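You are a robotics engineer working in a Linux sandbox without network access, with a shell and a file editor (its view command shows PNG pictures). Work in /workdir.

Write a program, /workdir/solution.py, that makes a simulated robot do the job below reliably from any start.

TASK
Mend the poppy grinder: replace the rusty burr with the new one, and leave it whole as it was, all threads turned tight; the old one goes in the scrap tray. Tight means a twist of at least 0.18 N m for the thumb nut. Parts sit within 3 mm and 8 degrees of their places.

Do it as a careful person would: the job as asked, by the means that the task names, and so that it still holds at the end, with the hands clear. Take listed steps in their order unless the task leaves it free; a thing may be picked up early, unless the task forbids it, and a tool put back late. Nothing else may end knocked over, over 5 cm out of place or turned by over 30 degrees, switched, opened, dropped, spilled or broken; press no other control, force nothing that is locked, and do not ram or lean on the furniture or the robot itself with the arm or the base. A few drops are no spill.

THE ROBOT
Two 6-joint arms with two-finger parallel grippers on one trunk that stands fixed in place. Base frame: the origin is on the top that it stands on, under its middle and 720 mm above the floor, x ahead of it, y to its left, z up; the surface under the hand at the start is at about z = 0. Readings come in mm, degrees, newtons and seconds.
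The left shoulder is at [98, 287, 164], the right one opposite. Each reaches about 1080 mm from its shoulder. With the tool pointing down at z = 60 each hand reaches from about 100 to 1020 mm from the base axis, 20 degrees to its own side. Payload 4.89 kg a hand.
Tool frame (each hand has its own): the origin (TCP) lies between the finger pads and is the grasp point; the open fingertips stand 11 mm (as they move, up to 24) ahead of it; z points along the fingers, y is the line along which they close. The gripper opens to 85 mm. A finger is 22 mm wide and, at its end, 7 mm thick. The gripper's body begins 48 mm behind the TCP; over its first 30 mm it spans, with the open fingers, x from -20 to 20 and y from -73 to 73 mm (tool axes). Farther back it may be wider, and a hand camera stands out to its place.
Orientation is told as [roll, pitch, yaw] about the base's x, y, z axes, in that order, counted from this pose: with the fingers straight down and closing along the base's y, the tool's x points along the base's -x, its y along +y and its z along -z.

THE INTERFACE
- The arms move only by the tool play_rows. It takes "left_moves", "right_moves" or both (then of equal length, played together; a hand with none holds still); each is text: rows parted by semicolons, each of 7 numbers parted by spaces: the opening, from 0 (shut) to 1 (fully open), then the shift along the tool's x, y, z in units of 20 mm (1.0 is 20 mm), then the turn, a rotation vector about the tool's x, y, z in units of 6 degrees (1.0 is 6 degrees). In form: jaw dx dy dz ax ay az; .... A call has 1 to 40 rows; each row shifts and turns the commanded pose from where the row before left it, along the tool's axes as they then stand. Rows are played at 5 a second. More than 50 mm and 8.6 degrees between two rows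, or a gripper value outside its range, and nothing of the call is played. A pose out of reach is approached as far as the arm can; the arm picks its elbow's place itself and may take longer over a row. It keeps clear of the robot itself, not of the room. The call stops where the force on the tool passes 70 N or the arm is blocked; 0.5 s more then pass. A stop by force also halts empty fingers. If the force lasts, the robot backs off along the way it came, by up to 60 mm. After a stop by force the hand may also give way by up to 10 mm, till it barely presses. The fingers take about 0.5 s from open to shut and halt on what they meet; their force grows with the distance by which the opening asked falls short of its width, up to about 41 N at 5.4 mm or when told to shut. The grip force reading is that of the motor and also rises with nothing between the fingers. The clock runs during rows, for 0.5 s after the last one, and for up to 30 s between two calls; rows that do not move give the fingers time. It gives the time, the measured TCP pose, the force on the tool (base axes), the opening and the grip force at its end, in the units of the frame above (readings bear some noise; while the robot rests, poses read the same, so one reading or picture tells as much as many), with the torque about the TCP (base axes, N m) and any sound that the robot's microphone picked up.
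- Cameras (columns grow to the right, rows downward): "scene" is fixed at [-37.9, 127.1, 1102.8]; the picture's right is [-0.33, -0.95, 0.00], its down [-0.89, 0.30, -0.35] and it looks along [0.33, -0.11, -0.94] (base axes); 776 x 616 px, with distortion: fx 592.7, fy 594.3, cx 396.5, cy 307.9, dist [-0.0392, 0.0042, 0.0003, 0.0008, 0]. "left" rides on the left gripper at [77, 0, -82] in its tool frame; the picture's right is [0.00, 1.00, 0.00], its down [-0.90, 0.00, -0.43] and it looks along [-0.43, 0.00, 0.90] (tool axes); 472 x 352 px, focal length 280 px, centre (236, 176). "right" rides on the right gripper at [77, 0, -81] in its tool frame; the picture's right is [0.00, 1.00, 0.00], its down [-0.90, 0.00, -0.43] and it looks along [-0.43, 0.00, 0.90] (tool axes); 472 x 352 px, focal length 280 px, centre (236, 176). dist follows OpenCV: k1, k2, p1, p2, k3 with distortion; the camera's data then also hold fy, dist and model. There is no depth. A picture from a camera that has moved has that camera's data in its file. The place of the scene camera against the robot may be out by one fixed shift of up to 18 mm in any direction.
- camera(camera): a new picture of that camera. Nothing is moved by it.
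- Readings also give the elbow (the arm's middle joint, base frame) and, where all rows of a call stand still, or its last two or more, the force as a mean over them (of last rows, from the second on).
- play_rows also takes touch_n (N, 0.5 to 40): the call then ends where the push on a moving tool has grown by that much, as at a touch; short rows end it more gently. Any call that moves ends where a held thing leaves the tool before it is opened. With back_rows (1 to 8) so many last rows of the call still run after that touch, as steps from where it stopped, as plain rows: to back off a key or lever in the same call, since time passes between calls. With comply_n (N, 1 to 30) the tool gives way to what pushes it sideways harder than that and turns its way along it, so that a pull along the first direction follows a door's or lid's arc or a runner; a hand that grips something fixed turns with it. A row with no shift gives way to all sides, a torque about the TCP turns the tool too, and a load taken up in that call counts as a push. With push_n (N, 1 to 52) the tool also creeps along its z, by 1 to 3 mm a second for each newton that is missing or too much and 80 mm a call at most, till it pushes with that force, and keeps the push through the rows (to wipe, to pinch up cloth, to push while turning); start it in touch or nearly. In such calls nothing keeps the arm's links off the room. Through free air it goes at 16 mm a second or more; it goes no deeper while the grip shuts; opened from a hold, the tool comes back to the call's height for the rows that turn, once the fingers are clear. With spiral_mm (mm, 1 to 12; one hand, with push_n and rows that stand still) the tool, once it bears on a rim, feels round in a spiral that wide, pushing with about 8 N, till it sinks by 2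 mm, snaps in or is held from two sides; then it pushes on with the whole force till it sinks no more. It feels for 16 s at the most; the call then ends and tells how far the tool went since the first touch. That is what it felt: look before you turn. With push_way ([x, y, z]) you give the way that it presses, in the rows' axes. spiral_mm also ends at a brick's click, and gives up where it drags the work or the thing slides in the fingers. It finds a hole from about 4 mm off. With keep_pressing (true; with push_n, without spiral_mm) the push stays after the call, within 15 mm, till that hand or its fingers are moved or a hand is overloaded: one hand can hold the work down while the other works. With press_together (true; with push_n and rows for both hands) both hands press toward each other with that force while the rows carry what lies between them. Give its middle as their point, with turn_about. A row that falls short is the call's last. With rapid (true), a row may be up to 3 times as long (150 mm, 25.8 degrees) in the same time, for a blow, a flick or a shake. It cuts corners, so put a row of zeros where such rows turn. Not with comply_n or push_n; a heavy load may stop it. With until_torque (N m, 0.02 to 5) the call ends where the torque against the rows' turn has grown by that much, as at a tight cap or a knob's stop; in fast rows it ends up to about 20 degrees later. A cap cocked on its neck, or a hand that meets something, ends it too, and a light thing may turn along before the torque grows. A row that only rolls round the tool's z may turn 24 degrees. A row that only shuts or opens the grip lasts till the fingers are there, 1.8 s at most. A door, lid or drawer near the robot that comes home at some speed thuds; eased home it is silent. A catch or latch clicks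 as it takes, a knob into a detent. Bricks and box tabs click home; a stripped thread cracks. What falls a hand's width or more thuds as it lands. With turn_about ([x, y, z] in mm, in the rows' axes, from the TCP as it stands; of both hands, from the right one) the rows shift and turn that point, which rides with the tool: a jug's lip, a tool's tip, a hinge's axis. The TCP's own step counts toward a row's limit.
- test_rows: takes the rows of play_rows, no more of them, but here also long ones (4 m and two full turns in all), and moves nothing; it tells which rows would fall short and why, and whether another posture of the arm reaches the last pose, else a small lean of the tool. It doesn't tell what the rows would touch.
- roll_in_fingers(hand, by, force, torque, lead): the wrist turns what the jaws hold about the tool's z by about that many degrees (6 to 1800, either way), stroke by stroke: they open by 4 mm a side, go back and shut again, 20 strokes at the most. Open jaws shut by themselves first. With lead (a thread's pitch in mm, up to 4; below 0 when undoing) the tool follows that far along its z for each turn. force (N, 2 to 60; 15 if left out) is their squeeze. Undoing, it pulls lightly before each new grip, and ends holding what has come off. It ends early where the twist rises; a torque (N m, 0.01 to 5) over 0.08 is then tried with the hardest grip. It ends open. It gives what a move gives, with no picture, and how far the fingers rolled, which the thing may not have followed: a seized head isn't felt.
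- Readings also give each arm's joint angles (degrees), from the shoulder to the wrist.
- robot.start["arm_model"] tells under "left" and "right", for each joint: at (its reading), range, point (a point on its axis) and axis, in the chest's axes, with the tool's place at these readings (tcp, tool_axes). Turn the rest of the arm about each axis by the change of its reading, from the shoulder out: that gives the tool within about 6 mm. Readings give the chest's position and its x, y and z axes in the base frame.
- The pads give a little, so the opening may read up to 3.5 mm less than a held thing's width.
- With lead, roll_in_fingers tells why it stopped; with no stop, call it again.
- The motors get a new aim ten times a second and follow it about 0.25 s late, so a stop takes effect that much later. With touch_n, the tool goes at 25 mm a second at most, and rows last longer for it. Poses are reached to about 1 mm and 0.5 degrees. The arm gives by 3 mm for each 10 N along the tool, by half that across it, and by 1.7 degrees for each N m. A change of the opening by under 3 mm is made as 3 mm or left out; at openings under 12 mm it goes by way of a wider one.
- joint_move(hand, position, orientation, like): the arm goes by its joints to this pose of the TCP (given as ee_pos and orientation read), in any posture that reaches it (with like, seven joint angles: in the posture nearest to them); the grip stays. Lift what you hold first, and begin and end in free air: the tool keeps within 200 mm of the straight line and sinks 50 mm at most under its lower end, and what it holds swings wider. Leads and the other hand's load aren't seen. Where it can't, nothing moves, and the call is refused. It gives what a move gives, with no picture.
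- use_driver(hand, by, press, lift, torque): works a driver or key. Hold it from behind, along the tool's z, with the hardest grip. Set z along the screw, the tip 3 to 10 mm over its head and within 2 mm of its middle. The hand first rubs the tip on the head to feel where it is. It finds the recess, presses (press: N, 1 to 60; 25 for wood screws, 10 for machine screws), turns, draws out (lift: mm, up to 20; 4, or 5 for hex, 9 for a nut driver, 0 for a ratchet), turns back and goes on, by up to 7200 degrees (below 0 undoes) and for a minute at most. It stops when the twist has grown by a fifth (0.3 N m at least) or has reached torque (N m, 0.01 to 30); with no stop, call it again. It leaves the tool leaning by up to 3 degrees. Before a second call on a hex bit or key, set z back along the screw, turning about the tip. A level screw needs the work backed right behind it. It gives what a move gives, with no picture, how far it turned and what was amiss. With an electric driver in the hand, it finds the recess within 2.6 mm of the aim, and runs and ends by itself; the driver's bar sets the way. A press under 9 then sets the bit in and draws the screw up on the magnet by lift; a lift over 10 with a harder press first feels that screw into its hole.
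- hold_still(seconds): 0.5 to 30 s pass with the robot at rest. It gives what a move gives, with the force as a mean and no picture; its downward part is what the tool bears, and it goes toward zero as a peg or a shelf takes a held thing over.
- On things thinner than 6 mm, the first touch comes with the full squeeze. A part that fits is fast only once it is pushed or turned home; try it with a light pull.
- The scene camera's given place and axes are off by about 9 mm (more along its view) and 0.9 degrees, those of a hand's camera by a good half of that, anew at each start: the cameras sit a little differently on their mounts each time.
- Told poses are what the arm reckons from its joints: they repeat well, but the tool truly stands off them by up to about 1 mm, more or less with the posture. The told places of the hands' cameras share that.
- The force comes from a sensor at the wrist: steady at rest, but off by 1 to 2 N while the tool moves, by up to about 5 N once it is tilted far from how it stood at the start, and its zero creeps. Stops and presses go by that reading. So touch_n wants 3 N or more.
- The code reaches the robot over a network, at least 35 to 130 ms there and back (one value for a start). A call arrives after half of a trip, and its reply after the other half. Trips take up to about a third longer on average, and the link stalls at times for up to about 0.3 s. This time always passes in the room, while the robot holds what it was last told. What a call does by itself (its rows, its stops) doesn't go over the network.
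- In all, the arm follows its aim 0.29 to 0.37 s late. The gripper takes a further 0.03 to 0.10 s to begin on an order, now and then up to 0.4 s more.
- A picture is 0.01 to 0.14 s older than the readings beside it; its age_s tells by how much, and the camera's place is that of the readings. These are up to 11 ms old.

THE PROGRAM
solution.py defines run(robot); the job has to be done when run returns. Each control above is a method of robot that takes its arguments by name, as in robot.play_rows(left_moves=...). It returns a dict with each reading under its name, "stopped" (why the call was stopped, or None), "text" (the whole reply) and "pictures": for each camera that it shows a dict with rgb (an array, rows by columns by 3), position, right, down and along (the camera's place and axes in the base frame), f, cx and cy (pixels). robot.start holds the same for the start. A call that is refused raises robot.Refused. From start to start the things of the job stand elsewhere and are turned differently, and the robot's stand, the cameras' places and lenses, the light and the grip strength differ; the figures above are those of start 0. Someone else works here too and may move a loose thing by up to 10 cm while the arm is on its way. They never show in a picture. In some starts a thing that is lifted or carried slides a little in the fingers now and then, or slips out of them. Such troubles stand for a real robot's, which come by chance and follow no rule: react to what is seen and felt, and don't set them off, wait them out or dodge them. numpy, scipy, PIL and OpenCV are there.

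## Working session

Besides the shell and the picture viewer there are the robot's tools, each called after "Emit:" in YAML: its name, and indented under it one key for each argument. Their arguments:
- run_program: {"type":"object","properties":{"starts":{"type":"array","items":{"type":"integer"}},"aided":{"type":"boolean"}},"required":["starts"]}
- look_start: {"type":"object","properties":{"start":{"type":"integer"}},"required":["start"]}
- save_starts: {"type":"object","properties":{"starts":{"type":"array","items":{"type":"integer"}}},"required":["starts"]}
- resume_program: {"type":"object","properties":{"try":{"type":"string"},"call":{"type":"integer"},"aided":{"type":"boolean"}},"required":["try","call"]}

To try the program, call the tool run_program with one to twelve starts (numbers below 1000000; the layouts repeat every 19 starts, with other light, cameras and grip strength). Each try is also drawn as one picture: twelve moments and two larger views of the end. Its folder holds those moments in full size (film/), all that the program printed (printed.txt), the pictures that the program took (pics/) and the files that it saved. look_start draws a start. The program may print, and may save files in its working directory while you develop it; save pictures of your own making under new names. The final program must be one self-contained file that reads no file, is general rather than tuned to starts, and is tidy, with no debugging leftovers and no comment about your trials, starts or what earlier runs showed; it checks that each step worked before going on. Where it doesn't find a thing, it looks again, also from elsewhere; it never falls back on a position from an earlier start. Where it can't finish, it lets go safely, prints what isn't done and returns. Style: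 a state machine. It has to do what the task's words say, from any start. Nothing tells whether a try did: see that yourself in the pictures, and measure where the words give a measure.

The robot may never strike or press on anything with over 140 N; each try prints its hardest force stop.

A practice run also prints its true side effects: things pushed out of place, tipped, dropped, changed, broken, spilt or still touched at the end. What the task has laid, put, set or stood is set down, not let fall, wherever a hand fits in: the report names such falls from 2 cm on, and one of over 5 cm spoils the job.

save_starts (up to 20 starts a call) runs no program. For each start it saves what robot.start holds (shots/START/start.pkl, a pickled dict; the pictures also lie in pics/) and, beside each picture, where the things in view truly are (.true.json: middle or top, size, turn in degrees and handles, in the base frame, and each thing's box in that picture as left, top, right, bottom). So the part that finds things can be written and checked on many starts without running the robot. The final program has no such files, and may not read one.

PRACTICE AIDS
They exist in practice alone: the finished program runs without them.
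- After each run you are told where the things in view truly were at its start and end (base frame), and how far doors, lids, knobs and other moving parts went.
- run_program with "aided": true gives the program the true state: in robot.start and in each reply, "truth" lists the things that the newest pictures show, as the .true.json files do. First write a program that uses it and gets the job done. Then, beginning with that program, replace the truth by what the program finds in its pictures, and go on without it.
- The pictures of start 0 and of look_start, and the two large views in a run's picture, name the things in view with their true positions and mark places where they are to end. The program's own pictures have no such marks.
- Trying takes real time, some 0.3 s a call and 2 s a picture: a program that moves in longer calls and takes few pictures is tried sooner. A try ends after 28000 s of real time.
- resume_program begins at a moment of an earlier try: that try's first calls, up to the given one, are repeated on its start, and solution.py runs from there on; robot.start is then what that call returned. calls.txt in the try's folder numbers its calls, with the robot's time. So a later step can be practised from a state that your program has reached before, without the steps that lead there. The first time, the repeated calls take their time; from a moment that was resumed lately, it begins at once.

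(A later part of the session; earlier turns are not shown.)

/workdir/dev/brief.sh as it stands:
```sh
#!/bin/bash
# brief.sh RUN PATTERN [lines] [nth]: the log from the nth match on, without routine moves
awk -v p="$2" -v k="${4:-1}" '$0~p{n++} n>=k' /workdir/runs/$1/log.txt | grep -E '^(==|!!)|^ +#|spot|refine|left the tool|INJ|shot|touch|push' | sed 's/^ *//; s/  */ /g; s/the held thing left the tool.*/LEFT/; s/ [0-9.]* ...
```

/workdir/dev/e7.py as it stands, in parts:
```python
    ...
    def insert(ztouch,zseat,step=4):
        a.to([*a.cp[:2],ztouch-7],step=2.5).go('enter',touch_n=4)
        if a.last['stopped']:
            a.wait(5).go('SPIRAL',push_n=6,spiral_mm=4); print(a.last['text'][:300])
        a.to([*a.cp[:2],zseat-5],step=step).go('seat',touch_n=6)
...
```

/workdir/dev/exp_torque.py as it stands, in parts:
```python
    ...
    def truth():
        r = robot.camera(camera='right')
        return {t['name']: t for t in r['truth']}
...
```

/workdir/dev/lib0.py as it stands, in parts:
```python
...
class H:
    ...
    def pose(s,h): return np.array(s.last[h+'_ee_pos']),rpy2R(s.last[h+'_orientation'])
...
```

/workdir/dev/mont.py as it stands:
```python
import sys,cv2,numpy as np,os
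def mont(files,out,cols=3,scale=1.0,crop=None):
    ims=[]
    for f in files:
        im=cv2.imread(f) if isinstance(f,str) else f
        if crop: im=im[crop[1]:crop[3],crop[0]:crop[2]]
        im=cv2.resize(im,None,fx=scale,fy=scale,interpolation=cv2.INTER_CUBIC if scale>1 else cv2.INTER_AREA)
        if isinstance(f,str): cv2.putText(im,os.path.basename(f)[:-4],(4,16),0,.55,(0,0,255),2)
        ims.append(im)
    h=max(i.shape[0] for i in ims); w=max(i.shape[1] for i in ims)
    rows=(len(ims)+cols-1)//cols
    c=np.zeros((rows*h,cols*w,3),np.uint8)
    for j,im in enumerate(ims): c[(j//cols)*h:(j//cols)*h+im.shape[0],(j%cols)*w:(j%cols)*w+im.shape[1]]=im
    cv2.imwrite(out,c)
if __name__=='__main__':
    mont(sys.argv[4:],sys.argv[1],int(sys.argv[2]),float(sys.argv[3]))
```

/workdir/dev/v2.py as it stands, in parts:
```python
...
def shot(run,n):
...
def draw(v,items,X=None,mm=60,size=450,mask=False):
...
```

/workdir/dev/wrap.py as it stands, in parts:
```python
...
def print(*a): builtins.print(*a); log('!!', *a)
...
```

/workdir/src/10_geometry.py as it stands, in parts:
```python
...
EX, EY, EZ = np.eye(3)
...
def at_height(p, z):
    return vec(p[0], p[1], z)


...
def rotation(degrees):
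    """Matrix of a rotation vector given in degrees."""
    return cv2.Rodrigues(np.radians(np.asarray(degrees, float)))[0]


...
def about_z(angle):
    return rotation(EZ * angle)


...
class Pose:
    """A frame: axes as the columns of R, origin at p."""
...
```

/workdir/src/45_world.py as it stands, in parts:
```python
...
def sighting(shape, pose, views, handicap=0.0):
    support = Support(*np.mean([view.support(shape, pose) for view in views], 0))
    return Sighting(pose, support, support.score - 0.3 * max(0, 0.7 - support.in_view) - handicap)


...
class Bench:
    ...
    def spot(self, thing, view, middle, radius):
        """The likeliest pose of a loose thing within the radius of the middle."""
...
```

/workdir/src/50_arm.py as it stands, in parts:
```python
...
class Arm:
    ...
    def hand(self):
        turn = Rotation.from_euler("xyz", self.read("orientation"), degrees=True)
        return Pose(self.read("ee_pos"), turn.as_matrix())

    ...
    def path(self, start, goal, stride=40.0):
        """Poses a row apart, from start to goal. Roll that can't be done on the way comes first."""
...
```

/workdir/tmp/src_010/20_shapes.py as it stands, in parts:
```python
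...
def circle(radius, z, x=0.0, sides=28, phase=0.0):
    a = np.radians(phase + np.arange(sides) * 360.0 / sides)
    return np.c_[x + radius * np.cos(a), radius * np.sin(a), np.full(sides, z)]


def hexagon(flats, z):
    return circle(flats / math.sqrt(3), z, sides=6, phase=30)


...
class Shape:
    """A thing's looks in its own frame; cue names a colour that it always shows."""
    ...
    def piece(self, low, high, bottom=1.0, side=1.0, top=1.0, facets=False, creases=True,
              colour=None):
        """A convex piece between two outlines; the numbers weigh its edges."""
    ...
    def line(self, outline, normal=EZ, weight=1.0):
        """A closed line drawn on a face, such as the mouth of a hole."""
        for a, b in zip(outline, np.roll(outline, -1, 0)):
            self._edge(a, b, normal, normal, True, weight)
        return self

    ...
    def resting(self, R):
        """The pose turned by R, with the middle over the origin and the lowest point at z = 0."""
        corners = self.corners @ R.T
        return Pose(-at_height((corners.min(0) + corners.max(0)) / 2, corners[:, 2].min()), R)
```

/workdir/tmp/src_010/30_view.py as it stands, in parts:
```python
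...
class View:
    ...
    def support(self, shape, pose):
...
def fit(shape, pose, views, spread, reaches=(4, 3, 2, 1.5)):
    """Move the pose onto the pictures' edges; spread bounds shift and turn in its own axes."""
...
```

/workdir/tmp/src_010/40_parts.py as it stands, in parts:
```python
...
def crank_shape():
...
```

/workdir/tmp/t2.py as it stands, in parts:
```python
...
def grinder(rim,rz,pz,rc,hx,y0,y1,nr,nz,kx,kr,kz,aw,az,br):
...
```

```bash
cd /workdir && dev/brief.sh 012_start104 "SCRAP: injected" 22 1 | tail -16; echo; dev/brief.sh 012_start106 INJECTED 40 1; echo; dev/brief.sh 012_start105 "SCRAP: inj" 16 1
```

```text
[19] spot rusty burr 314.3 178.5 39.6 yaw -158.5 tilt 100.6 s 0.69 e 0.58 c 0.97 v 1.00 err -1.4 -2.9 8.1 dyaw -18.5
[20] refine rusty burr 314.1 179.2 37.9 yaw -131.1 tilt 98.8 s 0.57 e 0.45 c 0.98 v 1.00 err -1.5 -3.3 7.2 dyaw 8.9
!! FETCH: the rusty burr is not where it just was
== recover rusty burr
== fetch rusty burr
[21] spot rusty burr 319.3 178.6 40.5 yaw -168.2 tilt 103.2 s 0.66 e 0.53 c 0.98 v 1.00 err 3.7 -2.3 7.9 dyaw -28.2
[22] refine rusty burr 319.4 178.4 41.6 yaw -140.7 tilt 103.2 s 0.54 e 0.40 c 1.00 v 1.00 err 3.9 -2.8 9.0 dyaw -0.7
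!! FETCH: the rusty burr is not where it just was
== recover rusty burr
== fetch rusty burr
[23] spot rusty burr 315.0 178.3 38.8 yaw -160.7 tilt 101.2 s 0.66 e 0.55 c 0.97 v 1.00 err -0.8 -2.6 7.0 dyaw -20.7
[24] refine rusty burr 315.1 178.9 38.9 yaw -141.2 tilt 102.0 s 0.50 e 0.44 c 0.84 v 1.00 err -0.5 -2.5 6.8 dyaw -1.2
!! FETCH: the rusty burr is not where it just was
== recover rusty burr
== fetch rusty burr
[25] spot rusty burr 319.6 178.3 40.1 yaw -144.4 tilt 103.0 s 0.70 e 0.58 c 1.00 v 1.00 err 4.0 -2.7 7.5 dyaw -4.4

INJECTED any
!! MOUNT: injected slip
== recover new burr
== take_stock new burr
# new 259.0 220.0 52.0 yaw 138.0 tilt 0 [27.0, 76.0]
[27] spot_on_post new burr 285.4 153.9 82.3 yaw -78.2 tilt 0.1 s 0.40 e 0.14 c 1.00 v 1.00 err 26.4 -66.2 54.9 dyaw 23.8
[28] spot_on_post new burr 285.4 154.2 82.1 yaw -64.5 tilt 0.5 s 0.43 e 0.18 c 1.00 v 1.00 err 26.3 -65.6 54.6 dyaw -22.5
== fetch new burr
[29] spot new burr 294.2 147.4 25.6 yaw 57.9 tilt 0.0 s 0.50 e 0.28 c 0.83 v 1.00 err 35.2 -72.6 -1.9 dyaw -20.1
[30] spot new burr 262.8 232.1 11.8 yaw 18.5 tilt 2.0 s 0.76 e 0.59 c 1.00 v 1.00 err 3.8 11.3 -15.7 dyaw 0.5
[31] spot new burr 260.9 220.4 26.2 yaw 17.1 tilt 2.1 s 0.67 e 0.67 c 0.67 v 1.00 err 1.0 0.3 -1.3 dyaw -0.9
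[32] refine new burr 260.0 219.9 27.0 yaw 16.8 tilt 1.4 s 0.69 e 0.64 c 0.83 v 1.00 err 0.4 -0.2 -0.5 dyaw -1.2
120 225.4 r7 260.5 219.4 89.3 | 0.1 0.2 106.8 | F 0.2 -0.2 0.8 | Tz 0.01 | g 36.0 touch_n=7 
# new 260.0 220.0 67.0 yaw 137.0 tilt 0 [42.0, 91.0]
[33] spot_in_hand new burr 260.3 219.4 43.0 yaw 16.8 tilt 0.5 s 0.71 e 0.59 c 0.94 v 0.64 err 0.1 -0.5 0.6 dyaw -0.2
== mount new burr
124 229.8 r10 260.2 219.0 166.2 | 0.1 0.2 106.8 | F -0.2 -0.1 0.4 | Tz 0.0 | g 0.0 LEFT
!! MOUNT: stopped in row 4 (right hand): LEFT
== recover new burr
== fetch new burr
# new 270.0 286.0 27.0 yaw -177.0 tilt 105 [-8.0, 62.0]
[34] spot new burr 270.0 240.9 12.8 yaw 43.1 tilt 2.5 s 0.42 e 0.24 c 0.68 v 1.00 err -0.7 -44.3 10.3 dyaw -19.9
[35] spot new burr 266.7 259.6 34.9 yaw 83.1 tilt 102.1 s 0.63 e 0.62 c 0.77 v 1.00 err -0.9 -2.6 2.8 dyaw 20.1
[36] spot new burr 265.8 258.1 38.3 yaw 84.1 tilt 105.4 s 0.44 e 0.38 c 0.67 v 1.00 err -4.2 -4.2 4.8 dyaw 21.1
[37] spot new burr 267.5 260.4 34.5 yaw 83.8 tilt 102.7 s 0.75 e 0.70 c 0.95 v 1.00 err -0.5 -1.7 2.0 dyaw 20.8
[38] spot new burr 267.5 260.0 31.9 yaw 72.8 tilt 106.8 s 0.43 e 0.36 c 0.67 v 1.00 err 3.8 -3.3 -2.2 dyaw 9.8
[39] spot new burr 266.5 259.1 36.9 yaw 82.4 tilt 103.8 s 0.58 e 0.60 c 0.67 v 1.00 err -1.3 -3.1 4.1 dyaw 19.4
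[40] spot new burr 263.9 258.4 38.6 yaw 80.7 tilt 103.3 s 0.46 e 0.40 c 0.67 v 1.00 err -0.5 -4.3 5.9 dyaw 17.7
[41] spot new burr 274.9 255.7 12.0 yaw 1.2 tilt 0.0 s 0.57 e 0.33 c 0.93 v 1.00 err 4.9 -30.3 9.5 dyaw -1.8
[42] spot new burr 266.4 259.0 34.7 yaw 75.5 tilt 105.7 s 0.41 e 0.31 c 0.67 v 1.00 err 2.7 -4.2 1.0 dyaw 12.5
[43] spot new burr 405.1 272.7 15.4 yaw 38.6 tilt 0.4 s 0.53 e 0.25 c 0.95 v 1.00 err 135.2 -13.4 12.9 dyaw -24.4
[44] spot new burr 406.2 271.4 16.0 yaw 20.6 tilt 3.1 s 0.50 e 0.24 c 0.90 v 1.00 err 135.9 -15.8 13.6 dyaw 17.6
[45] spot new burr 312.7 101.6 25.6 yaw -5.1 tilt 0.0 s 0.44 e 0.27 c 0.69 v 1.00 err 42.7 -184.4 23.2 dyaw -8.1
[46] spot new burr 305.5 103.6 25.6 yaw -3.5 tilt 0.0 s 0.44 e 0.21 c 0.78 v 1.00 err 35.5 -182.4 23.1 dyaw -6.5
[47] spot new burr 326.9 103.6 25.6 yaw 49.6 tilt 0.0 s 0.44 e 0.29 c 0.67 v 1.00 err 56.9 -182.4 23.2 dyaw -13.4
[48] spot new burr 304.0 104.1 25.6 yaw 55.8 tilt 0.0 s 0.41 e 0.21 c 0.72 v 1.00 err 34.0 -182.0 23.1 dyaw -7.2
[49] spot new burr 448.4 283.4 11.1 yaw 50.6 tilt 3.8 s 0.43 e 0.23 c 0.74 v 1.00 err 176.9 -2.3 8.6 dyaw -12.4
[50] spot new burr 424.0 281.8 15.1 yaw 16.8 tilt 2.7 s 0.47 e 0.23 c 0.82 v 1.00 err 154.7 -3.3 12.7 dyaw 13.8
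[51] spot new burr 268.1 259.3 36.0 yaw 86.4 tilt 104.2 s 0.56 e 0.57 c 0.67 v 1.00 err 0.4 -3.0 3.0 dyaw 23.4
[52] spot new burr 290.5 281.8 32.0 yaw -178.2 tilt 105.9 s 0.44 e 0.38 c 0.67 v 1.00 err -3.1 -5.9 -1.7 dyaw -1.2

!! SCRAP: injected slip
== recover rusty burr
== fetch rusty burr
# old 489.0 314.0 31.0 yaw -89.0 tilt 105 [-4.0, 66.0]
# tray 476.0 311.0 23.0 yaw -88.0 tilt 0 [12.0, 34.0]
[20] spot rusty burr 464.9 331.6 38.0 yaw -78.5 tilt 105.9 s 0.42 e 0.27 c 0.76 v 1.00 err -21.7 -5.9 0.3 dyaw 10.5
[21] spot rusty burr 464.9 320.8 33.8 yaw -11.3 tilt 101.9 s 0.71 e 0.63 c 0.95 v 1.00 err -0.5 2.3 -2.2 dyaw 17.7
[22] spot rusty burr 463.3 321.2 35.7 yaw -16.2 tilt 104.1 s 0.64 e 0.48 c 1.00 v 1.00 err -2.3 2.4 -1.3 dyaw 12.8
[23] refine rusty burr 462.9 319.7 38.5 yaw -14.7 tilt 103.5 s 0.63 e 0.45 c 0.97 v 1.00 err -2.7 1.0 1.8 dyaw 14.3
!! FETCH: there is no way to grip the rusty burr where it lies
== recover rusty burr
== fetch rusty burr
[24] spot rusty burr 462.7 319.7 40.6 yaw -15.1 tilt 102.3 s 0.64 e 0.50 c 0.96 v 1.00 err -2.7 1.5 4.4 dyaw 13.9
[25] refine rusty burr 462.6 319.3 40.3 yaw -6.1 tilt 103.4 s 0.60 e 0.45 c 0.98 v 1.00 err -2.9 1.2 3.6 dyaw 22.9
!! FETCH: there is no way to grip the rusty burr where it lies
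== recover rusty burr
```

```bash
cd /workdir && cat > tmp/w1.py <<'EOF'
import sys; sys.path.insert(0,'dev')
from v2 import *
def true_pose(t, shape, way):
    pass
ims=[]
for run,ns,name,attr in (('012_start104',(19,20,22),'rusty burr','old_burr'),('012_start106',(36,38,40),'new burr','new_burr')):
    for n in ns:
        b,v=shot(run,n); t=v.truth[name]; print(t)
        ims.append(draw(v,[],t['centre'],45,420))
cv2.imwrite('tmp/a.png',np.vstack([np.hstack(ims[:3]),np.hstack(ims[3:])]))
EOF
python3 tmp/w1.py
```

```text
{'name': 'rusty burr', 'centre': [292.0, 177.0, 27.0], 'size': [43.0, 41.0, 49.0], 'yaw': -80.0, 'tilt': 105, 'foot_top_z': [1.0, 53.0]}
{'name': 'rusty burr', 'centre': [292.0, 177.0, 27.0], 'size': [43.0, 41.0, 49.0], 'yaw': -80.0, 'tilt': 105, 'foot_top_z': [1.0, 53.0]}
{'name': 'rusty burr', 'centre': [292.0, 177.0, 27.0], 'size': [43.0, 41.0, 49.0], 'yaw': -80.0, 'tilt': 105, 'foot_top_z': [1.0, 53.0]}
{'name': 'new burr', 'centre': [270.0, 286.0, 27.0], 'size': [43.0, 41.0, 49.0], 'yaw': -177.0, 'tilt': 105, 'foot_top_z': [-8.0, 62.0]}
{'name': 'new burr', 'centre': [270.0, 286.0, 27.0], 'size': [43.0, 41.0, 49.0], 'yaw': -177.0, 'tilt': 105, 'foot_top_z': [-8.0, 62.0]}
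{'name': 'new burr', 'centre': [270.0, 286.0, 27.0], 'size': [43.0, 41.0, 49.0], 'yaw': -177.0, 'tilt': 105, 'foot_top_z': [-8.0, 62.0]}
```

View /workdir/tmp/a.png

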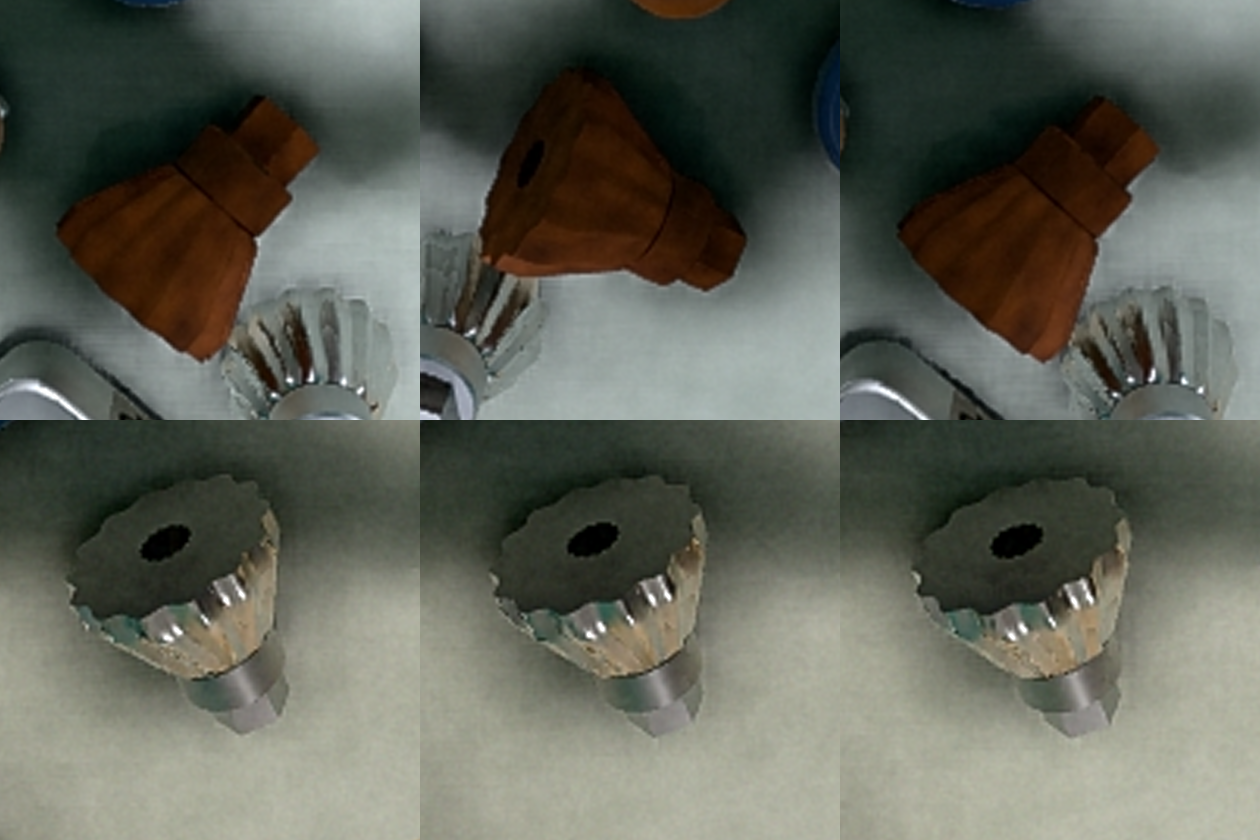

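```bash
cd /workdir && cat > tmp/w1.py <<'EOF'
import sys; sys.path.insert(0,'dev')
from v2 import *
def shape2(colour,r0=19.3,r1=21.3,z1=3.5):
    shape = Shape(2, colour).piece(circle(r0, 0), circle(r1, z1), top=0, creases=True)
    shape.piece(circle(r1, z1), circle(13.8, 25.5), bottom=0.5, top=0, creases=False, colour=colour)
    shape.piece(circle(11.8, 25.5), circle(11.8, 38.3), bottom=0.5, colour=colour)
    shape.piece(hexagon(16.1, 38.3), hexagon(16.1, 49.1), bottom=0.5, facets=True)
    for z, normal in ((49.1, EZ), (0, -EZ)):
        shape.line(circle(4.1, z, sides=14), normal, 2).spot("hole", circle(1, z, sides=3), normal)
    return shape
ims=[]
for run,ns,name,attr in (('012_start104',(19,20,24),'rusty burr','old_burr'),('012_start106',(36,37,35),'new burr','new_burr')):
    vs=[shot(run,n)[1] for n in ns]
    t=vs[0].truth[name]; sh=shape2(None)
    best=None
    for way in range(0,360,10):
      for roll in (0,20,40):
        po=Pose(at_height(t['centre'],12))@sh.resting(about_z(way)@rotation(EY*105)@about_z(roll))
        po=Pose(t['centre']-po.R@sh.middle,po.R)
        po=fit(sh,po,vs,[2,2,2,2,2,8])
        s=sighting(sh,po,vs)
        if best is None or s.support.edges>best.support.edges: best=s
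    print(best.pose(sh.middle)-t['centre'],best.pose.tilt,best.support,[v.support(sh,best.pose).edges for v in vs])
    for v in vs: ims.append(draw(v,[(sh,best.pose)],t['centre'],45,420))
cv2.imwrite('tmp/a.png',np.vstack([np.hstack(ims[:3]),np.hstack(ims[3:])]))
EOF
python3 tmp/w1.py
```

```text
[ 0.06285006 -0.43323798  0.90835859] 106.57582371764197 Support(edges=np.float64(0.603973870939479), colour=np.float64(0.6666666666666666), in_view=np.float64(1.0)) [np.float64(0.5817513560174138), np.float64(0.6017263145413144), np.float64(0.6284439422597085)]
[-0.71609751 -1.02105723  2.27558713] 106.60328321466402 Support(edges=np.float64(0.6004729616949321), colour=np.float64(1.0), in_view=np.float64(1.0)) [np.float64(0.5584347882440166), np.float64(0.6363875111676337), np.float64(0.6065965856731462)]
```

View /workdir/tmp/a.png

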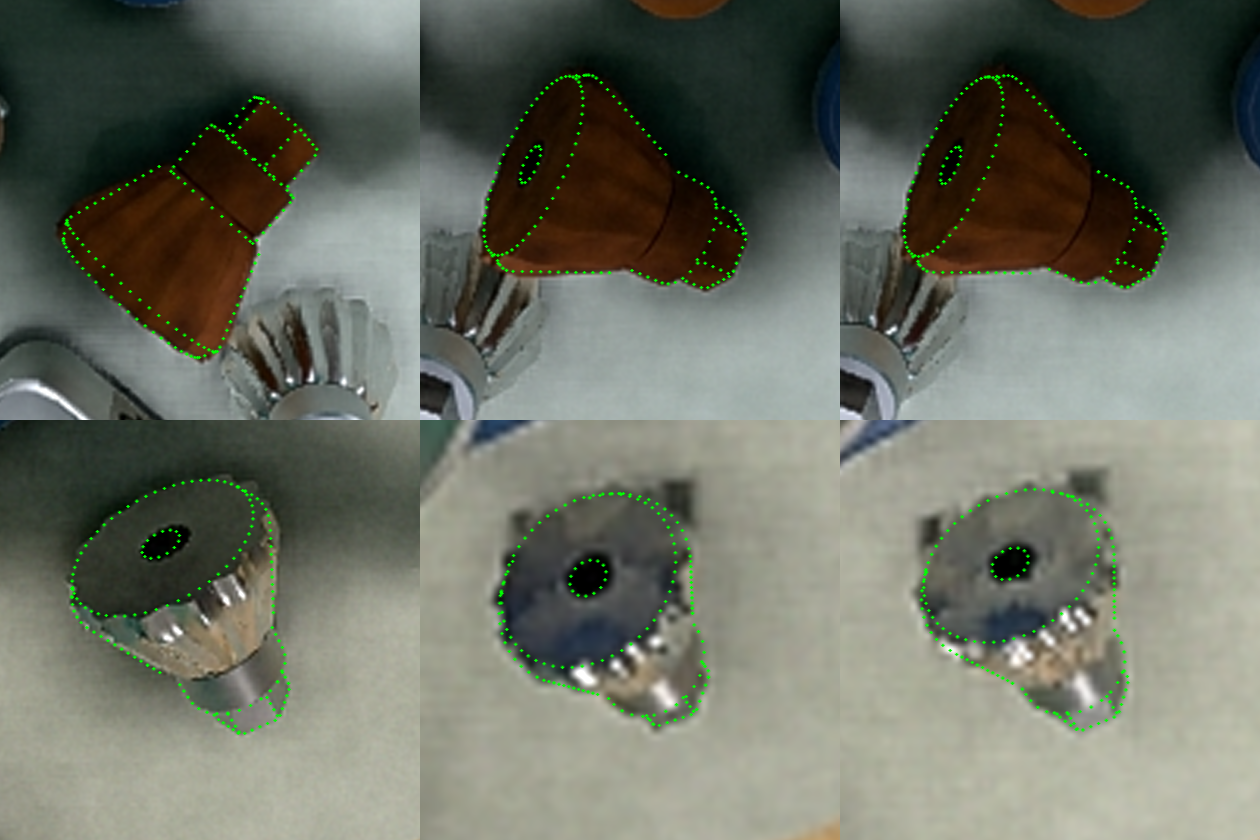

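```bash
cd /workdir && for d in runs/0{06,07,08,09,10,11,12}_start*; do if grep -q -E "left the tool|has slipped" $d/log.txt 2>/dev/null; then echo "--- $d"; grep -E -A14 "^!!.*(left the tool|has slipped)" $d/log.txt | grep -E "^!!|^ +#" | sed 's/the held thing left the tool.*/LEFT/; s/  */ /g' | cut -c1-110 | head -9;  grep -E -B1 "^!!.*(left the tool|has slipped)" $d/log.txt | grep -v '^!!' | grep -v '^--' | sed 's/  */ /g' | cut -c1-60; fi; done 2>&1 | head -120
```

```text
--- runs/009_start4
--- runs/010_start17
!! PUT_ASIDE: stopped in row 13 (right hand): LEFT
 # crank 411.0 -24.0 31.0 yaw -178.0 tilt 0 [12.0, 50.0]
 # collar 406.0 118.0 19.0 yaw -111.0 tilt 0 [12.0, 25.0]
 # old 264.0 61.0 150.0 yaw -97.0 tilt 0 [126.0, 175.0]
!! MOUNT: stopped in row 15 (right hand): LEFT
 # nut 414.0 -12.0 20.0 yaw 135.0 tilt 180 [12.0, 28.0]
 66 149.2 r13 442.5 -22.3 75.6 | -0.4 -0.2 -0.3 | F -0.1 0.0
153 278.8 r18 322.5 54.9 150.4 | -0.3 0.1 -163.7 | F 0.3 -0.
--- runs/010_start4
!! TAKE_OFF: stopped in row 8 (right hand): LEFT
 # old 242.0 71.0 149.0 yaw -104.0 tilt 0 [125.0, 174.0]
!! MOUNT: stopped in row 4 (right hand): LEFT
 # crank 384.0 -21.0 31.0 yaw -178.0 tilt 0 [12.0, 50.0]
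!! MOUNT: stopped in row 6 (right hand): LEFT
 # collar 343.0 63.0 19.0 yaw -151.0 tilt 0 [12.0, 25.0]
 77 164.6 r10 242.5 72.2 169.3 | -0.2 -0.2 117.2 | F -0.2 -0
144 257.2 r16 420.7 -20.1 105.8 | 0.0 -0.5 0.7 | F -0.2 -0.9
176 306.1 r14 341.9 63.5 150.9 | 0.0 -0.2 -29.5 | F -0.4 -0.
--- runs/010_start6
!! UNSCREW: stopped in row 16 (right hand): LEFT
 # new 187.0 108.0 63.0 yaw -71.0 tilt 0 [39.0, 88.0]
 # crank 197.0 68.0 96.0 yaw -76.0 tilt 0 [77.0, 115.0]
 # collar 187.0 109.0 95.0 yaw -69.0 tilt 0 [89.0, 102.0]
 # nut 187.0 108.0 110.0 yaw -81.0 tilt 0 [102.0, 118.0]
307 506.0 r18 161.3 99.1 126.1 | 0.1 -0.4 -136.1 | F -2.1 -0
--- runs/012_start103
!! FETCH: stopped in row 3 (right hand): LEFT
 # crank 398.0 -12.0 31.0 yaw 179.0 tilt 0 [12.0, 50.0]
!! FETCH: stopped in row 3 (right hand): LEFT
123 242.2 r3 438.1 -12.3 52.6 | -0.3 0.1 0.4 | F -0.5 -0.1 -
133 257.8 r3 439.9 -12.8 52.2 | -0.1 0.2 -0.3 | F -0.6 0.2 -
--- runs/012_start106
!! MOUNT: stopped in row 4 (right hand): LEFT
 # new 270.0 286.0 27.0 yaw -177.0 tilt 105 [-8.0, 62.0]
124 229.8 r10 260.2 219.0 166.2 | 0.1 0.2 106.8 | F -0.2 -0.
--- runs/012_start107
!! MOUNT: stopped in row 14 (right hand): LEFT
 # crank 261.0 -43.0 26.0 yaw -93.0 tilt 90 [8.0, 44.0]
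 # nut 338.0 -77.0 20.0 yaw 151.0 tilt 0 [12.0, 28.0]
!! FETCH: stopped in row 3 (right hand): LEFT
 # crank 261.0 -45.0 26.0 yaw -93.0 tilt 90 [8.0, 44.0]
!! FETCH: stopped in row 3 (right hand): LEFT
 # crank 262.0 -45.0 28.0 yaw -98.0 tilt 73 [2.0, 54.0]
135 249.7 r15 211.3 2.8 151.2 | -0.6 0.2 84.1 | F -0.2 -0.1 
189 318.7 r3 256.3 -87.4 67.4 | 0.0 20.1 -3.2 | F -1.0 0.1 0
254 407.2 r3 247.4 -90.6 65.7 | 0.1 0.2 -92.4 | F -0.5 0.4 -
--- runs/012_start109
!! PUT_ASIDE: stopped in row 11 (right hand): LEFT
 # crank 214.0 -227.0 14.0 yaw -160.0 tilt 90 [-4.0, 32.0]
125 241.0 r22 207.1 -110.5 115.4 | -0.2 0.1 12.9 | F -0.1 -0
```

```bash
cd /workdir && awk '/^ ?11[5-9] |^12[0-9] |^13[0-5] /{p=1} p' runs/012_start103/log.txt | sed 's/the held thing left the tool.*/LEFT/; s/  */ /g' | cut -c1-130 | head -42; cat runs/012_start103/printed.txt | head -20
```

```text
115 shot 30
 spot crank 438.2 -13.1 12.0 yaw 179.9 tilt 0.0 s 0.64 e 0.58 c 0.73 v 1.00 err 0.5 -0.0 -0.0 dyaw -0.1 0.3s
116 232.4 r7 397.4 -13.9 142.8 | -0.2 -0.1 9.6 | F -0.4 0.3 -0.1 | Tz 0.01 | g 85.1 
117 shot 31
 refine crank 438.6 -12.6 12.0 yaw -179.2 tilt 0.0 s 0.66 e 0.60 c 0.75 v 1.00 err 0.9 -0.2 0.0 dyaw 0.8 0.0s
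118 234.4 r5 438.3 -13.9 71.9 | -0.3 0.2 0.4 | F -0.5 0.0 0.3 | Tz 0.03 | g 50.4 
119 235.8 r3 438.5 -13.9 66.8 | -0.3 0.2 0.4 | F -0.8 0.3 0.0 | Tz 0.01 | g 50.4 
120 237.2 r3 437.9 -12.4 67.0 | -0.3 0.2 0.4 | F -0.5 0.3 -0.2 | Tz 0.01 | g 50.4 
121 239.5 r7 438.0 -12.4 37.7 | -0.3 0.2 0.4 | F -0.6 0.1 -0.2 | Tz 0.04 | g 50.4 touch_n=7 
122 240.7 r1 438.0 -12.4 37.8 | -0.3 0.1 0.4 | F -1.4 -0.3 2.0 | Tz 0.02 | g 31.2 
123 242.2 r3 438.1 -12.3 52.6 | -0.3 0.1 0.4 | F -0.5 -0.1 -1.1 | Tz 0.02 | g 0.0 LEFT
!! FETCH: stopped in row 3 (right hand): LEFT
== recover crank
124 245.0 r7 438.1 -12.8 122.3 | -0.3 0.1 0.4 | F -0.1 0.4 -1.1 | Tz 0.01 | g 45.5 
== fetch crank
125 246.6 r4 397.4 -13.2 142.4 | -0.3 0.1 0.4 | F -0.1 0.7 -1.2 | Tz 0.01 | g 85.1 
 # crank 398.0 -12.0 31.0 yaw 179.0 tilt 0 [12.0, 50.0]
126 shot 32
 spot crank 439.6 -12.4 12.0 yaw -179.7 tilt 0.0 s 0.75 e 0.65 c 0.90 v 1.00 err 0.9 -0.5 0.0 dyaw 1.3 0.1s
127 249.2 r7 399.2 -13.2 142.2 | 0.1 0.0 80.4 | F 0.0 -0.3 -0.3 | Tz 0.0 | g 85.1 
128 shot 33
 refine crank 439.6 -12.3 12.0 yaw 179.8 tilt 0.0 s 0.67 e 0.63 c 0.73 v 1.00 err 0.8 -0.2 0.0 dyaw 0.8 0.0s
129 251.5 r7 439.4 -12.3 71.7 | -0.1 0.2 0.0 | F -0.2 0.0 -0.4 | Tz 0.03 | g 50.4 
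130 252.9 r3 439.7 -12.0 66.4 | -0.1 0.2 0.1 | F -1.0 0.6 0.0 | Tz 0.03 | g 50.4 
131 255.2 r7 439.6 -13.0 36.8 | -0.1 0.2 0.1 | F -0.1 0.2 0.4 | Tz 0.03 | g 50.4 touch_n=7 
132 256.5 r1 439.6 -13.0 36.9 | -0.1 0.2 -0.2 | F -0.6 0.4 0.1 | Tz 0.03 | g 31.2 
133 257.8 r3 439.9 -12.8 52.2 | -0.1 0.2 -0.3 | F -0.6 0.2 -0.8 | Tz 0.01 | g 0.0 LEFT
!! FETCH: stopped in row 3 (right hand): LEFT
== recover crank
134 260.3 r7 439.4 -13.2 121.9 | -0.1 0.2 -0.3 | F 0.2 -0.1 -1.3 | Tz 0.02 | g 45.5 
== fetch crank
135 261.9 r4 398.8 -12.7 142.3 | 0.0 0.0 -0.3 | F 0.3 0.5 -1.1 | Tz 0.01 | g 85.1 
136 shot 34
 spot crank 441.1 -12.6 12.0 yaw -179.7 tilt 0.0 s 0.73 e 0.63 c 0.88 v 1.00 err 1.4 -0.8 -0.0 dyaw 1.3 0.1s
137 264.4 r7 399.9 -13.1 142.1 | 0.1 0.0 79.7 | F -0.1 0.0 -0.5 | Tz 0.01 | g 85.1 
138 shot 35
 refine crank 440.9 -12.6 12.0 yaw 179.8 tilt 0.0 s 0.68 e 0.63 c 0.76 v 1.00 err 1.2 -0.4 0.0 dyaw 0.8 0.0s
139 266.8 r7 440.7 -12.2 71.9 | 0.0 -0.2 -0.1 | F 0.1 -0.1 -0.3 | Tz 0.01 | g 50.4 
140 268.2 r3 441.0 -12.5 67.0 | 0.0 -0.2 -0.1 | F 0.0 0.2 0.0 | Tz 0.04 | g 50.4 
141 270.5 r7 441.1 -12.3 36.9 | 0.0 -0.2 -0.1 | F 0.1 0.0 -0.1 | Tz 0.03 | g 50.4 touch_n=7 
142 272.4 r1 441.1 -12.3 36.8 | 0.0 -0.3 -0.1 | F 0.3 0.0 0.4 | Tz 0.02 | g 31.2 
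143 273.8 r3 441.1 -12.4 51.5 | 0.0 -0.3 -0.1 | F -0.4 0.2 -1.5 | Tz 0.0 | g 31.2 
PUT_ASIDE: injected slip
MOUNT: injected slip
FETCH: stopped in row 3 (right hand): the held thing left the tool; the commanded pose is now the measured one
FETCH: stopped in row 3 (right hand): the held thing left the tool; the commanded pose is now the measured one
MOUNT: injected slip
FETCH: the thumb nut is nowhere to be seen
Not done: the thumb nut is not in its place; the thumb nut is not tightened.
cpu 24
```

```bash
cd /workdir && dev/brief.sh 012_start107 "row 14" 34 1; dev/brief.sh 012_start109 "row 11" 24 1
```

```text
!! MOUNT: stopped in row 14 (right hand): LEFT
== recover crank
== take_stock crank
# crank 261.0 -43.0 26.0 yaw -93.0 tilt 90 [8.0, 44.0]
# nut 338.0 -77.0 20.0 yaw 151.0 tilt 0 [12.0, 28.0]
[36] spot_on_post crank 209.6 4.1 77.4 yaw -74.6 tilt 5.1 s 0.54 e 0.24 c 1.00 v 1.00 err -40.2 6.3 66.7 dyaw 18.4
[37] spot_on_post crank 209.7 3.8 107.6 yaw -52.5 tilt 6.9 s 0.42 e 0.18 c 1.00 v 0.69 err -25.4 12.9 95.6 dyaw 40.5
== fetch crank
[38] spot crank 185.3 -19.6 40.7 yaw -32.6 tilt 91.1 s 0.51 e 0.27 c 1.00 v 1.00 err -50.4 -13.7 12.9 dyaw 60.4
[39] spot crank 296.2 -7.9 27.8 yaw -103.4 tilt 90.0 s 0.57 e 0.41 c 0.94 v 1.00 err 8.3 -1.0 0.6 dyaw -10.4
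[40] spot crank 280.7 -4.1 40.5 yaw -92.6 tilt 94.2 s 0.66 e 0.51 c 1.00 v 1.00 err -1.8 -0.5 13.8 dyaw 0.4
[41] refine crank 280.6 -3.3 42.2 yaw -96.1 tilt 93.9 s 0.49 e 0.40 c 0.88 v 1.00 err -1.1 0.0 12.5 dyaw -3.1
!! FETCH: the crank is not where it just was
== recover crank
== fetch crank
[42] spot crank 289.8 -3.9 27.3 yaw -97.1 tilt 89.5 s 0.53 e 0.35 c 0.93 v 1.00 err 6.1 0.2 0.2 dyaw -4.1
[43] spot crank 286.8 -2.6 26.2 yaw -91.2 tilt 92.0 s 0.61 e 0.49 c 0.92 v 1.00 err 5.0 0.5 0.6 dyaw 1.8
[44] spot crank 285.6 -4.7 30.1 yaw -92.4 tilt 84.6 s 0.56 e 0.41 c 0.90 v 1.00 err 2.1 -0.4 8.0 dyaw 0.6
[45] refine crank 284.3 -5.9 31.9 yaw -91.5 tilt 84.2 s 0.49 e 0.41 c 0.88 v 1.00 err 1.0 -1.7 10.5 dyaw 1.5
!! FETCH: the crank is not where it just was
== recover crank
== fetch crank
[46] spot crank 294.4 -10.4 25.8 yaw -97.0 tilt 89.8 s 0.57 e 0.36 c 1.00 v 1.00 err 5.9 -2.8 4.0 dyaw -4.0
[47] spot crank 286.9 -2.7 27.2 yaw -92.2 tilt 94.8 s 0.62 e 0.48 c 0.94 v 1.00 err 4.3 0.9 0.7 dyaw 0.8
[48] spot crank 288.9 -4.2 30.3 yaw -91.9 tilt 94.2 s 0.58 e 0.39 c 1.00 v 1.00 err 5.2 -0.1 5.2 dyaw 1.1
[49] spot crank 280.7 -5.8 38.3 yaw -85.0 tilt 89.0 s 0.72 e 0.61 c 1.00 v 1.00 err -1.5 -1.9 18.6 dyaw 8.0
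[50] spot crank 287.1 -4.6 28.9 yaw -93.7 tilt 85.7 s 0.54 e 0.38 c 0.91 v 1.00 err 3.3 -0.2 5.8 dyaw -0.7
[51] spot crank 281.6 -10.0 39.4 yaw -90.2 tilt 92.0 s 0.72 e 0.62 c 1.00 v 1.00 err -0.8 -6.5 14.8 dyaw 2.8
[52] spot crank 293.0 -10.0 29.1 yaw -95.8 tilt 88.6 s 0.57 e 0.41 c 0.93 v 1.00 err 4.4 -2.0 8.9 dyaw -2.8
[53] refine crank 292.4 -10.0 30.4 yaw -96.1 tilt 88.0 s 0.44 e 0.29 c 0.83 v 1.00 err 3.8 -2.0 10.1 dyaw -3.1
!! FETCH: the crank is not where it just was
== recover crank
== fetch crank
[54] spot crank 283.3 -4.7 40.7 yaw -96.3 tilt 89.6 s 0.68 e 0.54 c 1.00 v 1.00 err 0.8 -1.2 12.9 dyaw -3.3
!! PUT_ASIDE: stopped in row 11 (right hand): LEFT
== recover crank
== fetch crank
# crank 214.0 -227.0 14.0 yaw -160.0 tilt 90 [-4.0, 32.0]
[33] spot crank 154.1 -194.5 27.1 yaw 1.5 tilt 92.8 s 0.21 e 0.43 c 0.00 v 1.00 err -18.6 50.0 9.8 dyaw 161.5
[34] spot crank 259.6 -232.1 15.9 yaw -160.0 tilt 89.3 s 0.73 e 0.63 c 1.00 v 1.00 err 0.8 -1.1 2.3 dyaw 0.0
[35] spot crank 261.5 -230.9 13.7 yaw -155.2 tilt 90.6 s 0.66 e 0.52 c 1.00 v 1.00 err 2.6 -2.2 0.8 dyaw 4.8
[36] refine crank 261.8 -231.5 14.2 yaw -156.5 tilt 91.3 s 0.63 e 0.52 c 0.87 v 1.00 err 2.9 -2.6 0.5 dyaw 3.5
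138 261.0 r7 169.1 -230.4 28.9 | 0.0 -40.1 -67.2 | F 0.2 0.3 1.0 | Tz 0.03 | g 42.9 touch_n=7 
# crank 216.0 -232.0 31.0 yaw -161.0 tilt 73 [5.0, 57.0]
[37] spot_in_hand crank 262.9 -234.4 33.7 yaw -157.2 tilt 91.1 s 0.52 e 0.31 c 0.96 v 0.84 err 1.9 -0.5 2.5 dyaw 3.8
== put_aside crank
# crank 308.0 89.0 57.0 yaw -6.0 tilt 18 [30.0, 84.0]
[38] spot_in_hand crank 266.0 89.6 33.6 yaw -0.6 tilt 4.3 s 0.41 e 0.30 c 0.70 v 0.84 err -1.4 -1.2 -4.1 dyaw 5.4
145 272.9 r8 351.4 102.4 56.8 | -0.3 51.3 89.8 | F 0.4 1.2 -1.3 | Tz 0.04 | g 23.5 touch_n=4 the force on the tool changed by as much 
# crank 310.0 86.0 31.0 yaw -3.0 tilt 0 [12.0, 50.0]
[39] spot crank 268.3 88.0 12.0 yaw -4.1 tilt 0.0 s 0.81 e 0.69 c 1.00 v 1.00 err -1.0 -0.9 -0.0 dyaw -1.1
== fetch crank
[40] spot crank 268.1 88.1 12.0 yaw -4.1 tilt 0.0 s 0.81 e 0.69 c 1.00 v 1.00 err -1.2 -0.8 -0.0 dyaw -1.1
[41] refine crank 268.3 88.3 12.0 yaw -3.6 tilt 0.0 s 0.81 e 0.69 c 1.00 v 1.00 err -1.0 -0.3 -0.0 dyaw -0.6
155 288.3 r7 268.5 88.5 37.2 | -0.2 0.0 176.4 | F 0.0 -0.3 0.7 | Tz 0.0 | g 50.5 touch_n=7 
# crank 310.0 86.0 45.0 yaw -4.0 tilt 0 [26.0, 64.0]
[42] spot_in_hand crank 268.1 88.2 26.6 yaw -3.9 tilt 0.5 s 0.58 e 0.76 c 0.31 v 0.89 err -1.1 -0.6 0.3 dyaw 0.1
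== mount crank
```

```bash
cd /workdir && cat > tmp/w2.py <<'EOF'
import sys; sys.path.insert(0,'dev')
from v2 import *
sh=crank_shape()
ims=[]
for run,ns,R in (('012_start107',(40,41,45),about_z(-93)@rotation(EX*90)),('012_start109',(35,36,37),about_z(-160)@rotation(EX*90))):
    for n in ns:
        b,v=shot(run,n); t=v.truth['poppy grinder crank']; print(t)
        po=Pose(t['centre']-R@sh.middle,R)
        ims.append(draw(v,[(sh,po)] if n!=37 else [],t['centre'],75,470))
cv2.imwrite('tmp/a.png',np.vstack([np.hstack(ims[:3]),np.hstack(ims[3:])]))
EOF
python3 tmp/w2.py
```

```text
{'name': 'poppy grinder crank', 'centre': [261.0, -43.0, 26.0], 'size': [110.0, 31.0, 38.0], 'yaw': -93.0, 'tilt': 90, 'foot_top_z': [8.0, 44.0]}
{'name': 'poppy grinder crank', 'centre': [261.0, -43.0, 26.0], 'size': [110.0, 31.0, 38.0], 'yaw': -93.0, 'tilt': 90, 'foot_top_z': [8.0, 44.0]}
{'name': 'poppy grinder crank', 'centre': [261.0, -43.0, 26.0], 'size': [110.0, 31.0, 38.0], 'yaw': -93.0, 'tilt': 90, 'foot_top_z': [8.0, 44.0]}
{'name': 'poppy grinder crank', 'centre': [214.0, -227.0, 14.0], 'size': [110.0, 31.0, 38.0], 'yaw': -160.0, 'tilt': 90, 'foot_top_z': [-4.0, 32.0]}
{'name': 'poppy grinder crank', 'centre': [214.0, -227.0, 14.0], 'size': [110.0, 31.0, 38.0], 'yaw': -160.0, 'tilt': 90, 'foot_top_z': [-4.0, 32.0]}
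{'name': 'poppy grinder crank', 'centre': [216.0, -232.0, 31.0], 'size': [110.0, 31.0, 38.0], 'yaw': -161.0, 'tilt': 73, 'foot_top_z': [5.0, 57.0]}
```

View /workdir/tmp/a.png

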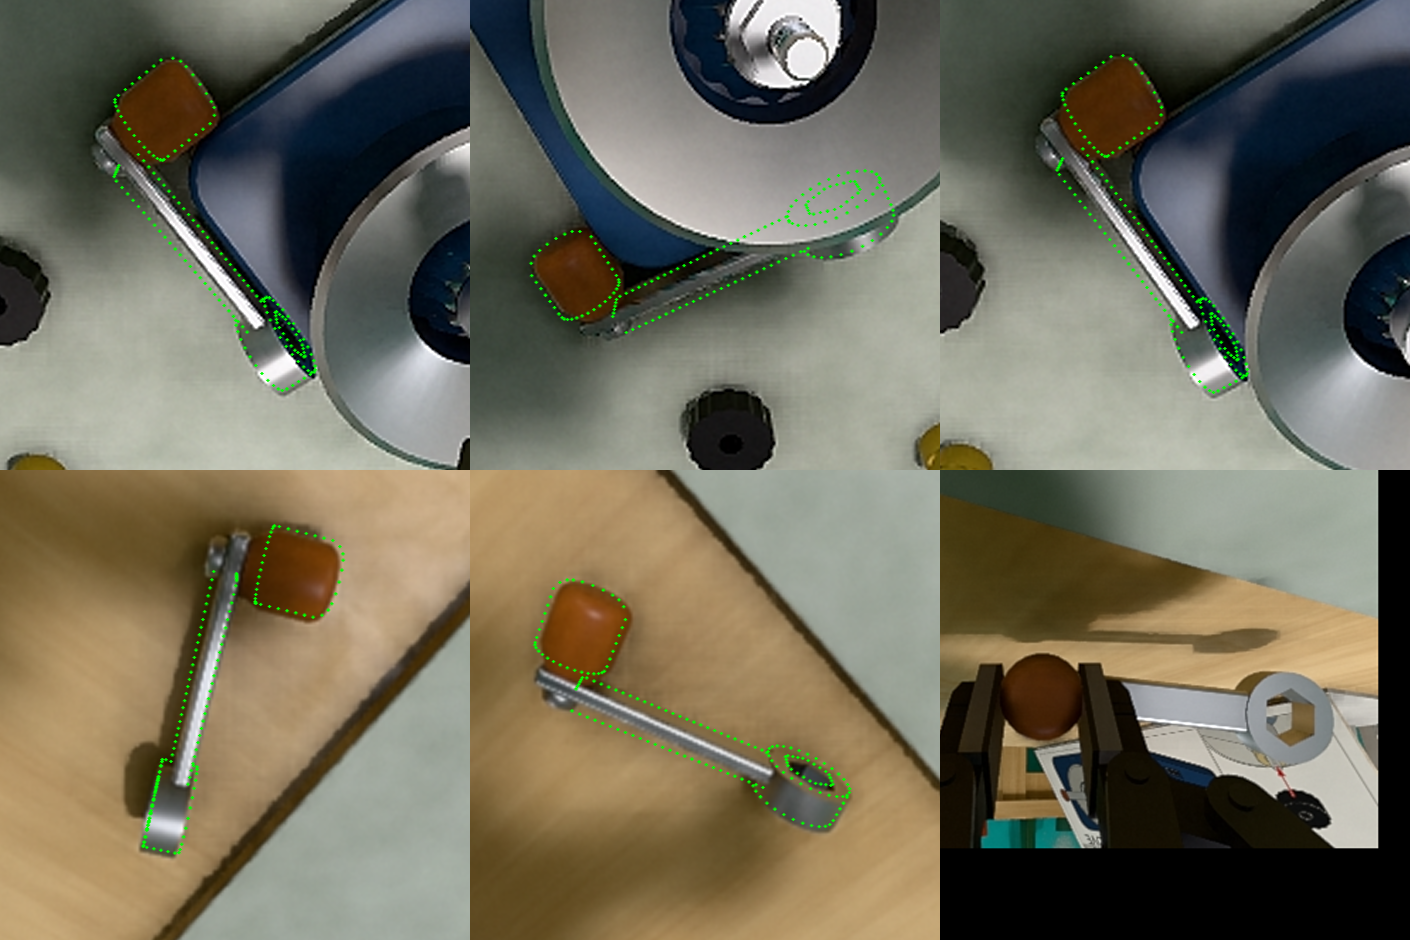

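```bash
cd /workdir && dev/brief.sh 012_start103 "MOUNT: inj" 10 2; cat > tmp/w2.py <<'EOF'
import sys; sys.path.insert(0,'dev')
from v2 import *
ims=[]
import glob
N=len(glob.glob('runs/012_start103/v_*.pkl'))
for n in range(40,N+1):
    b,v=shot('012_start103',n); t=v.truth.get('thumb nut')
    if t and abs(t['centre'][2]-74)<2 and v.hand.p[2]<210 and len(ims)<3:
        print(n,t,v.hand.p); ims.append(draw(v,[(b.body,b.grinder)] if len(ims)==2 else [],at_height(b.grinder.p,70),65,470))
cv2.imwrite('tmp/a.png',np.hstack(ims))
EOF
python3 tmp/w2.py
```

```text
!! MOUNT: injected slip
== recover thumb nut
== take_stock thumb nut
# nut 270.0 33.0 74.0 yaw -74.0 tilt 30 [56.0, 92.0]
[52] spot_on_post thumb nut 248.1 50.1 100.6 yaw -89.7 tilt 0.1 s 0.10 e 0.16 c 0.00 v 1.00 err -21.9 17.1 34.7
[53] spot_on_post thumb nut 248.2 50.3 101.3 yaw -89.7 tilt 0.0 s 0.18 e 0.19 c 0.18 v 1.00 err -21.8 17.3 35.4
== fetch thumb nut
[54] spot thumb nut 255.5 62.5 41.3 yaw 118.8 tilt 89.2 s 0.51 e 0.26 c 1.00 v 1.00 err -18.4 36.6 -32.6
[55] spot thumb nut 239.0 1.1 25.6 yaw -0.0 tilt 0.0 s 0.55 e 0.31 c 0.92 v 1.00 err -31.0 -31.9 -40.3
[56] spot thumb nut 222.3 16.9 42.3 yaw -139.5 tilt 84.9 s 0.55 e 0.35 c 0.98 v 1.00 err -53.9 -21.4 -30.9
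50 {'name': 'thumb nut', 'centre': [270.0, 33.0, 74.0], 'size': [32.0, 32.0, 16.0], 'yaw': -74.0, 'tilt': 30, 'foot_top_z': [56.0, 92.0]} [247.7  49.7 200.3]
51 {'name': 'thumb nut', 'centre': [270.0, 33.0, 74.0], 'size': [32.0, 32.0, 16.0], 'yaw': -74.0, 'tilt': 30, 'foot_top_z': [56.0, 92.0]} [247.8  50.5 200.1]
52 {'name': 'thumb nut', 'centre': [270.0, 33.0, 74.0], 'size': [32.0, 32.0, 16.0], 'yaw': -74.0, 'tilt': 30, 'foot_top_z': [56.0, 92.0]} [247.8  49.9 160. ]
```

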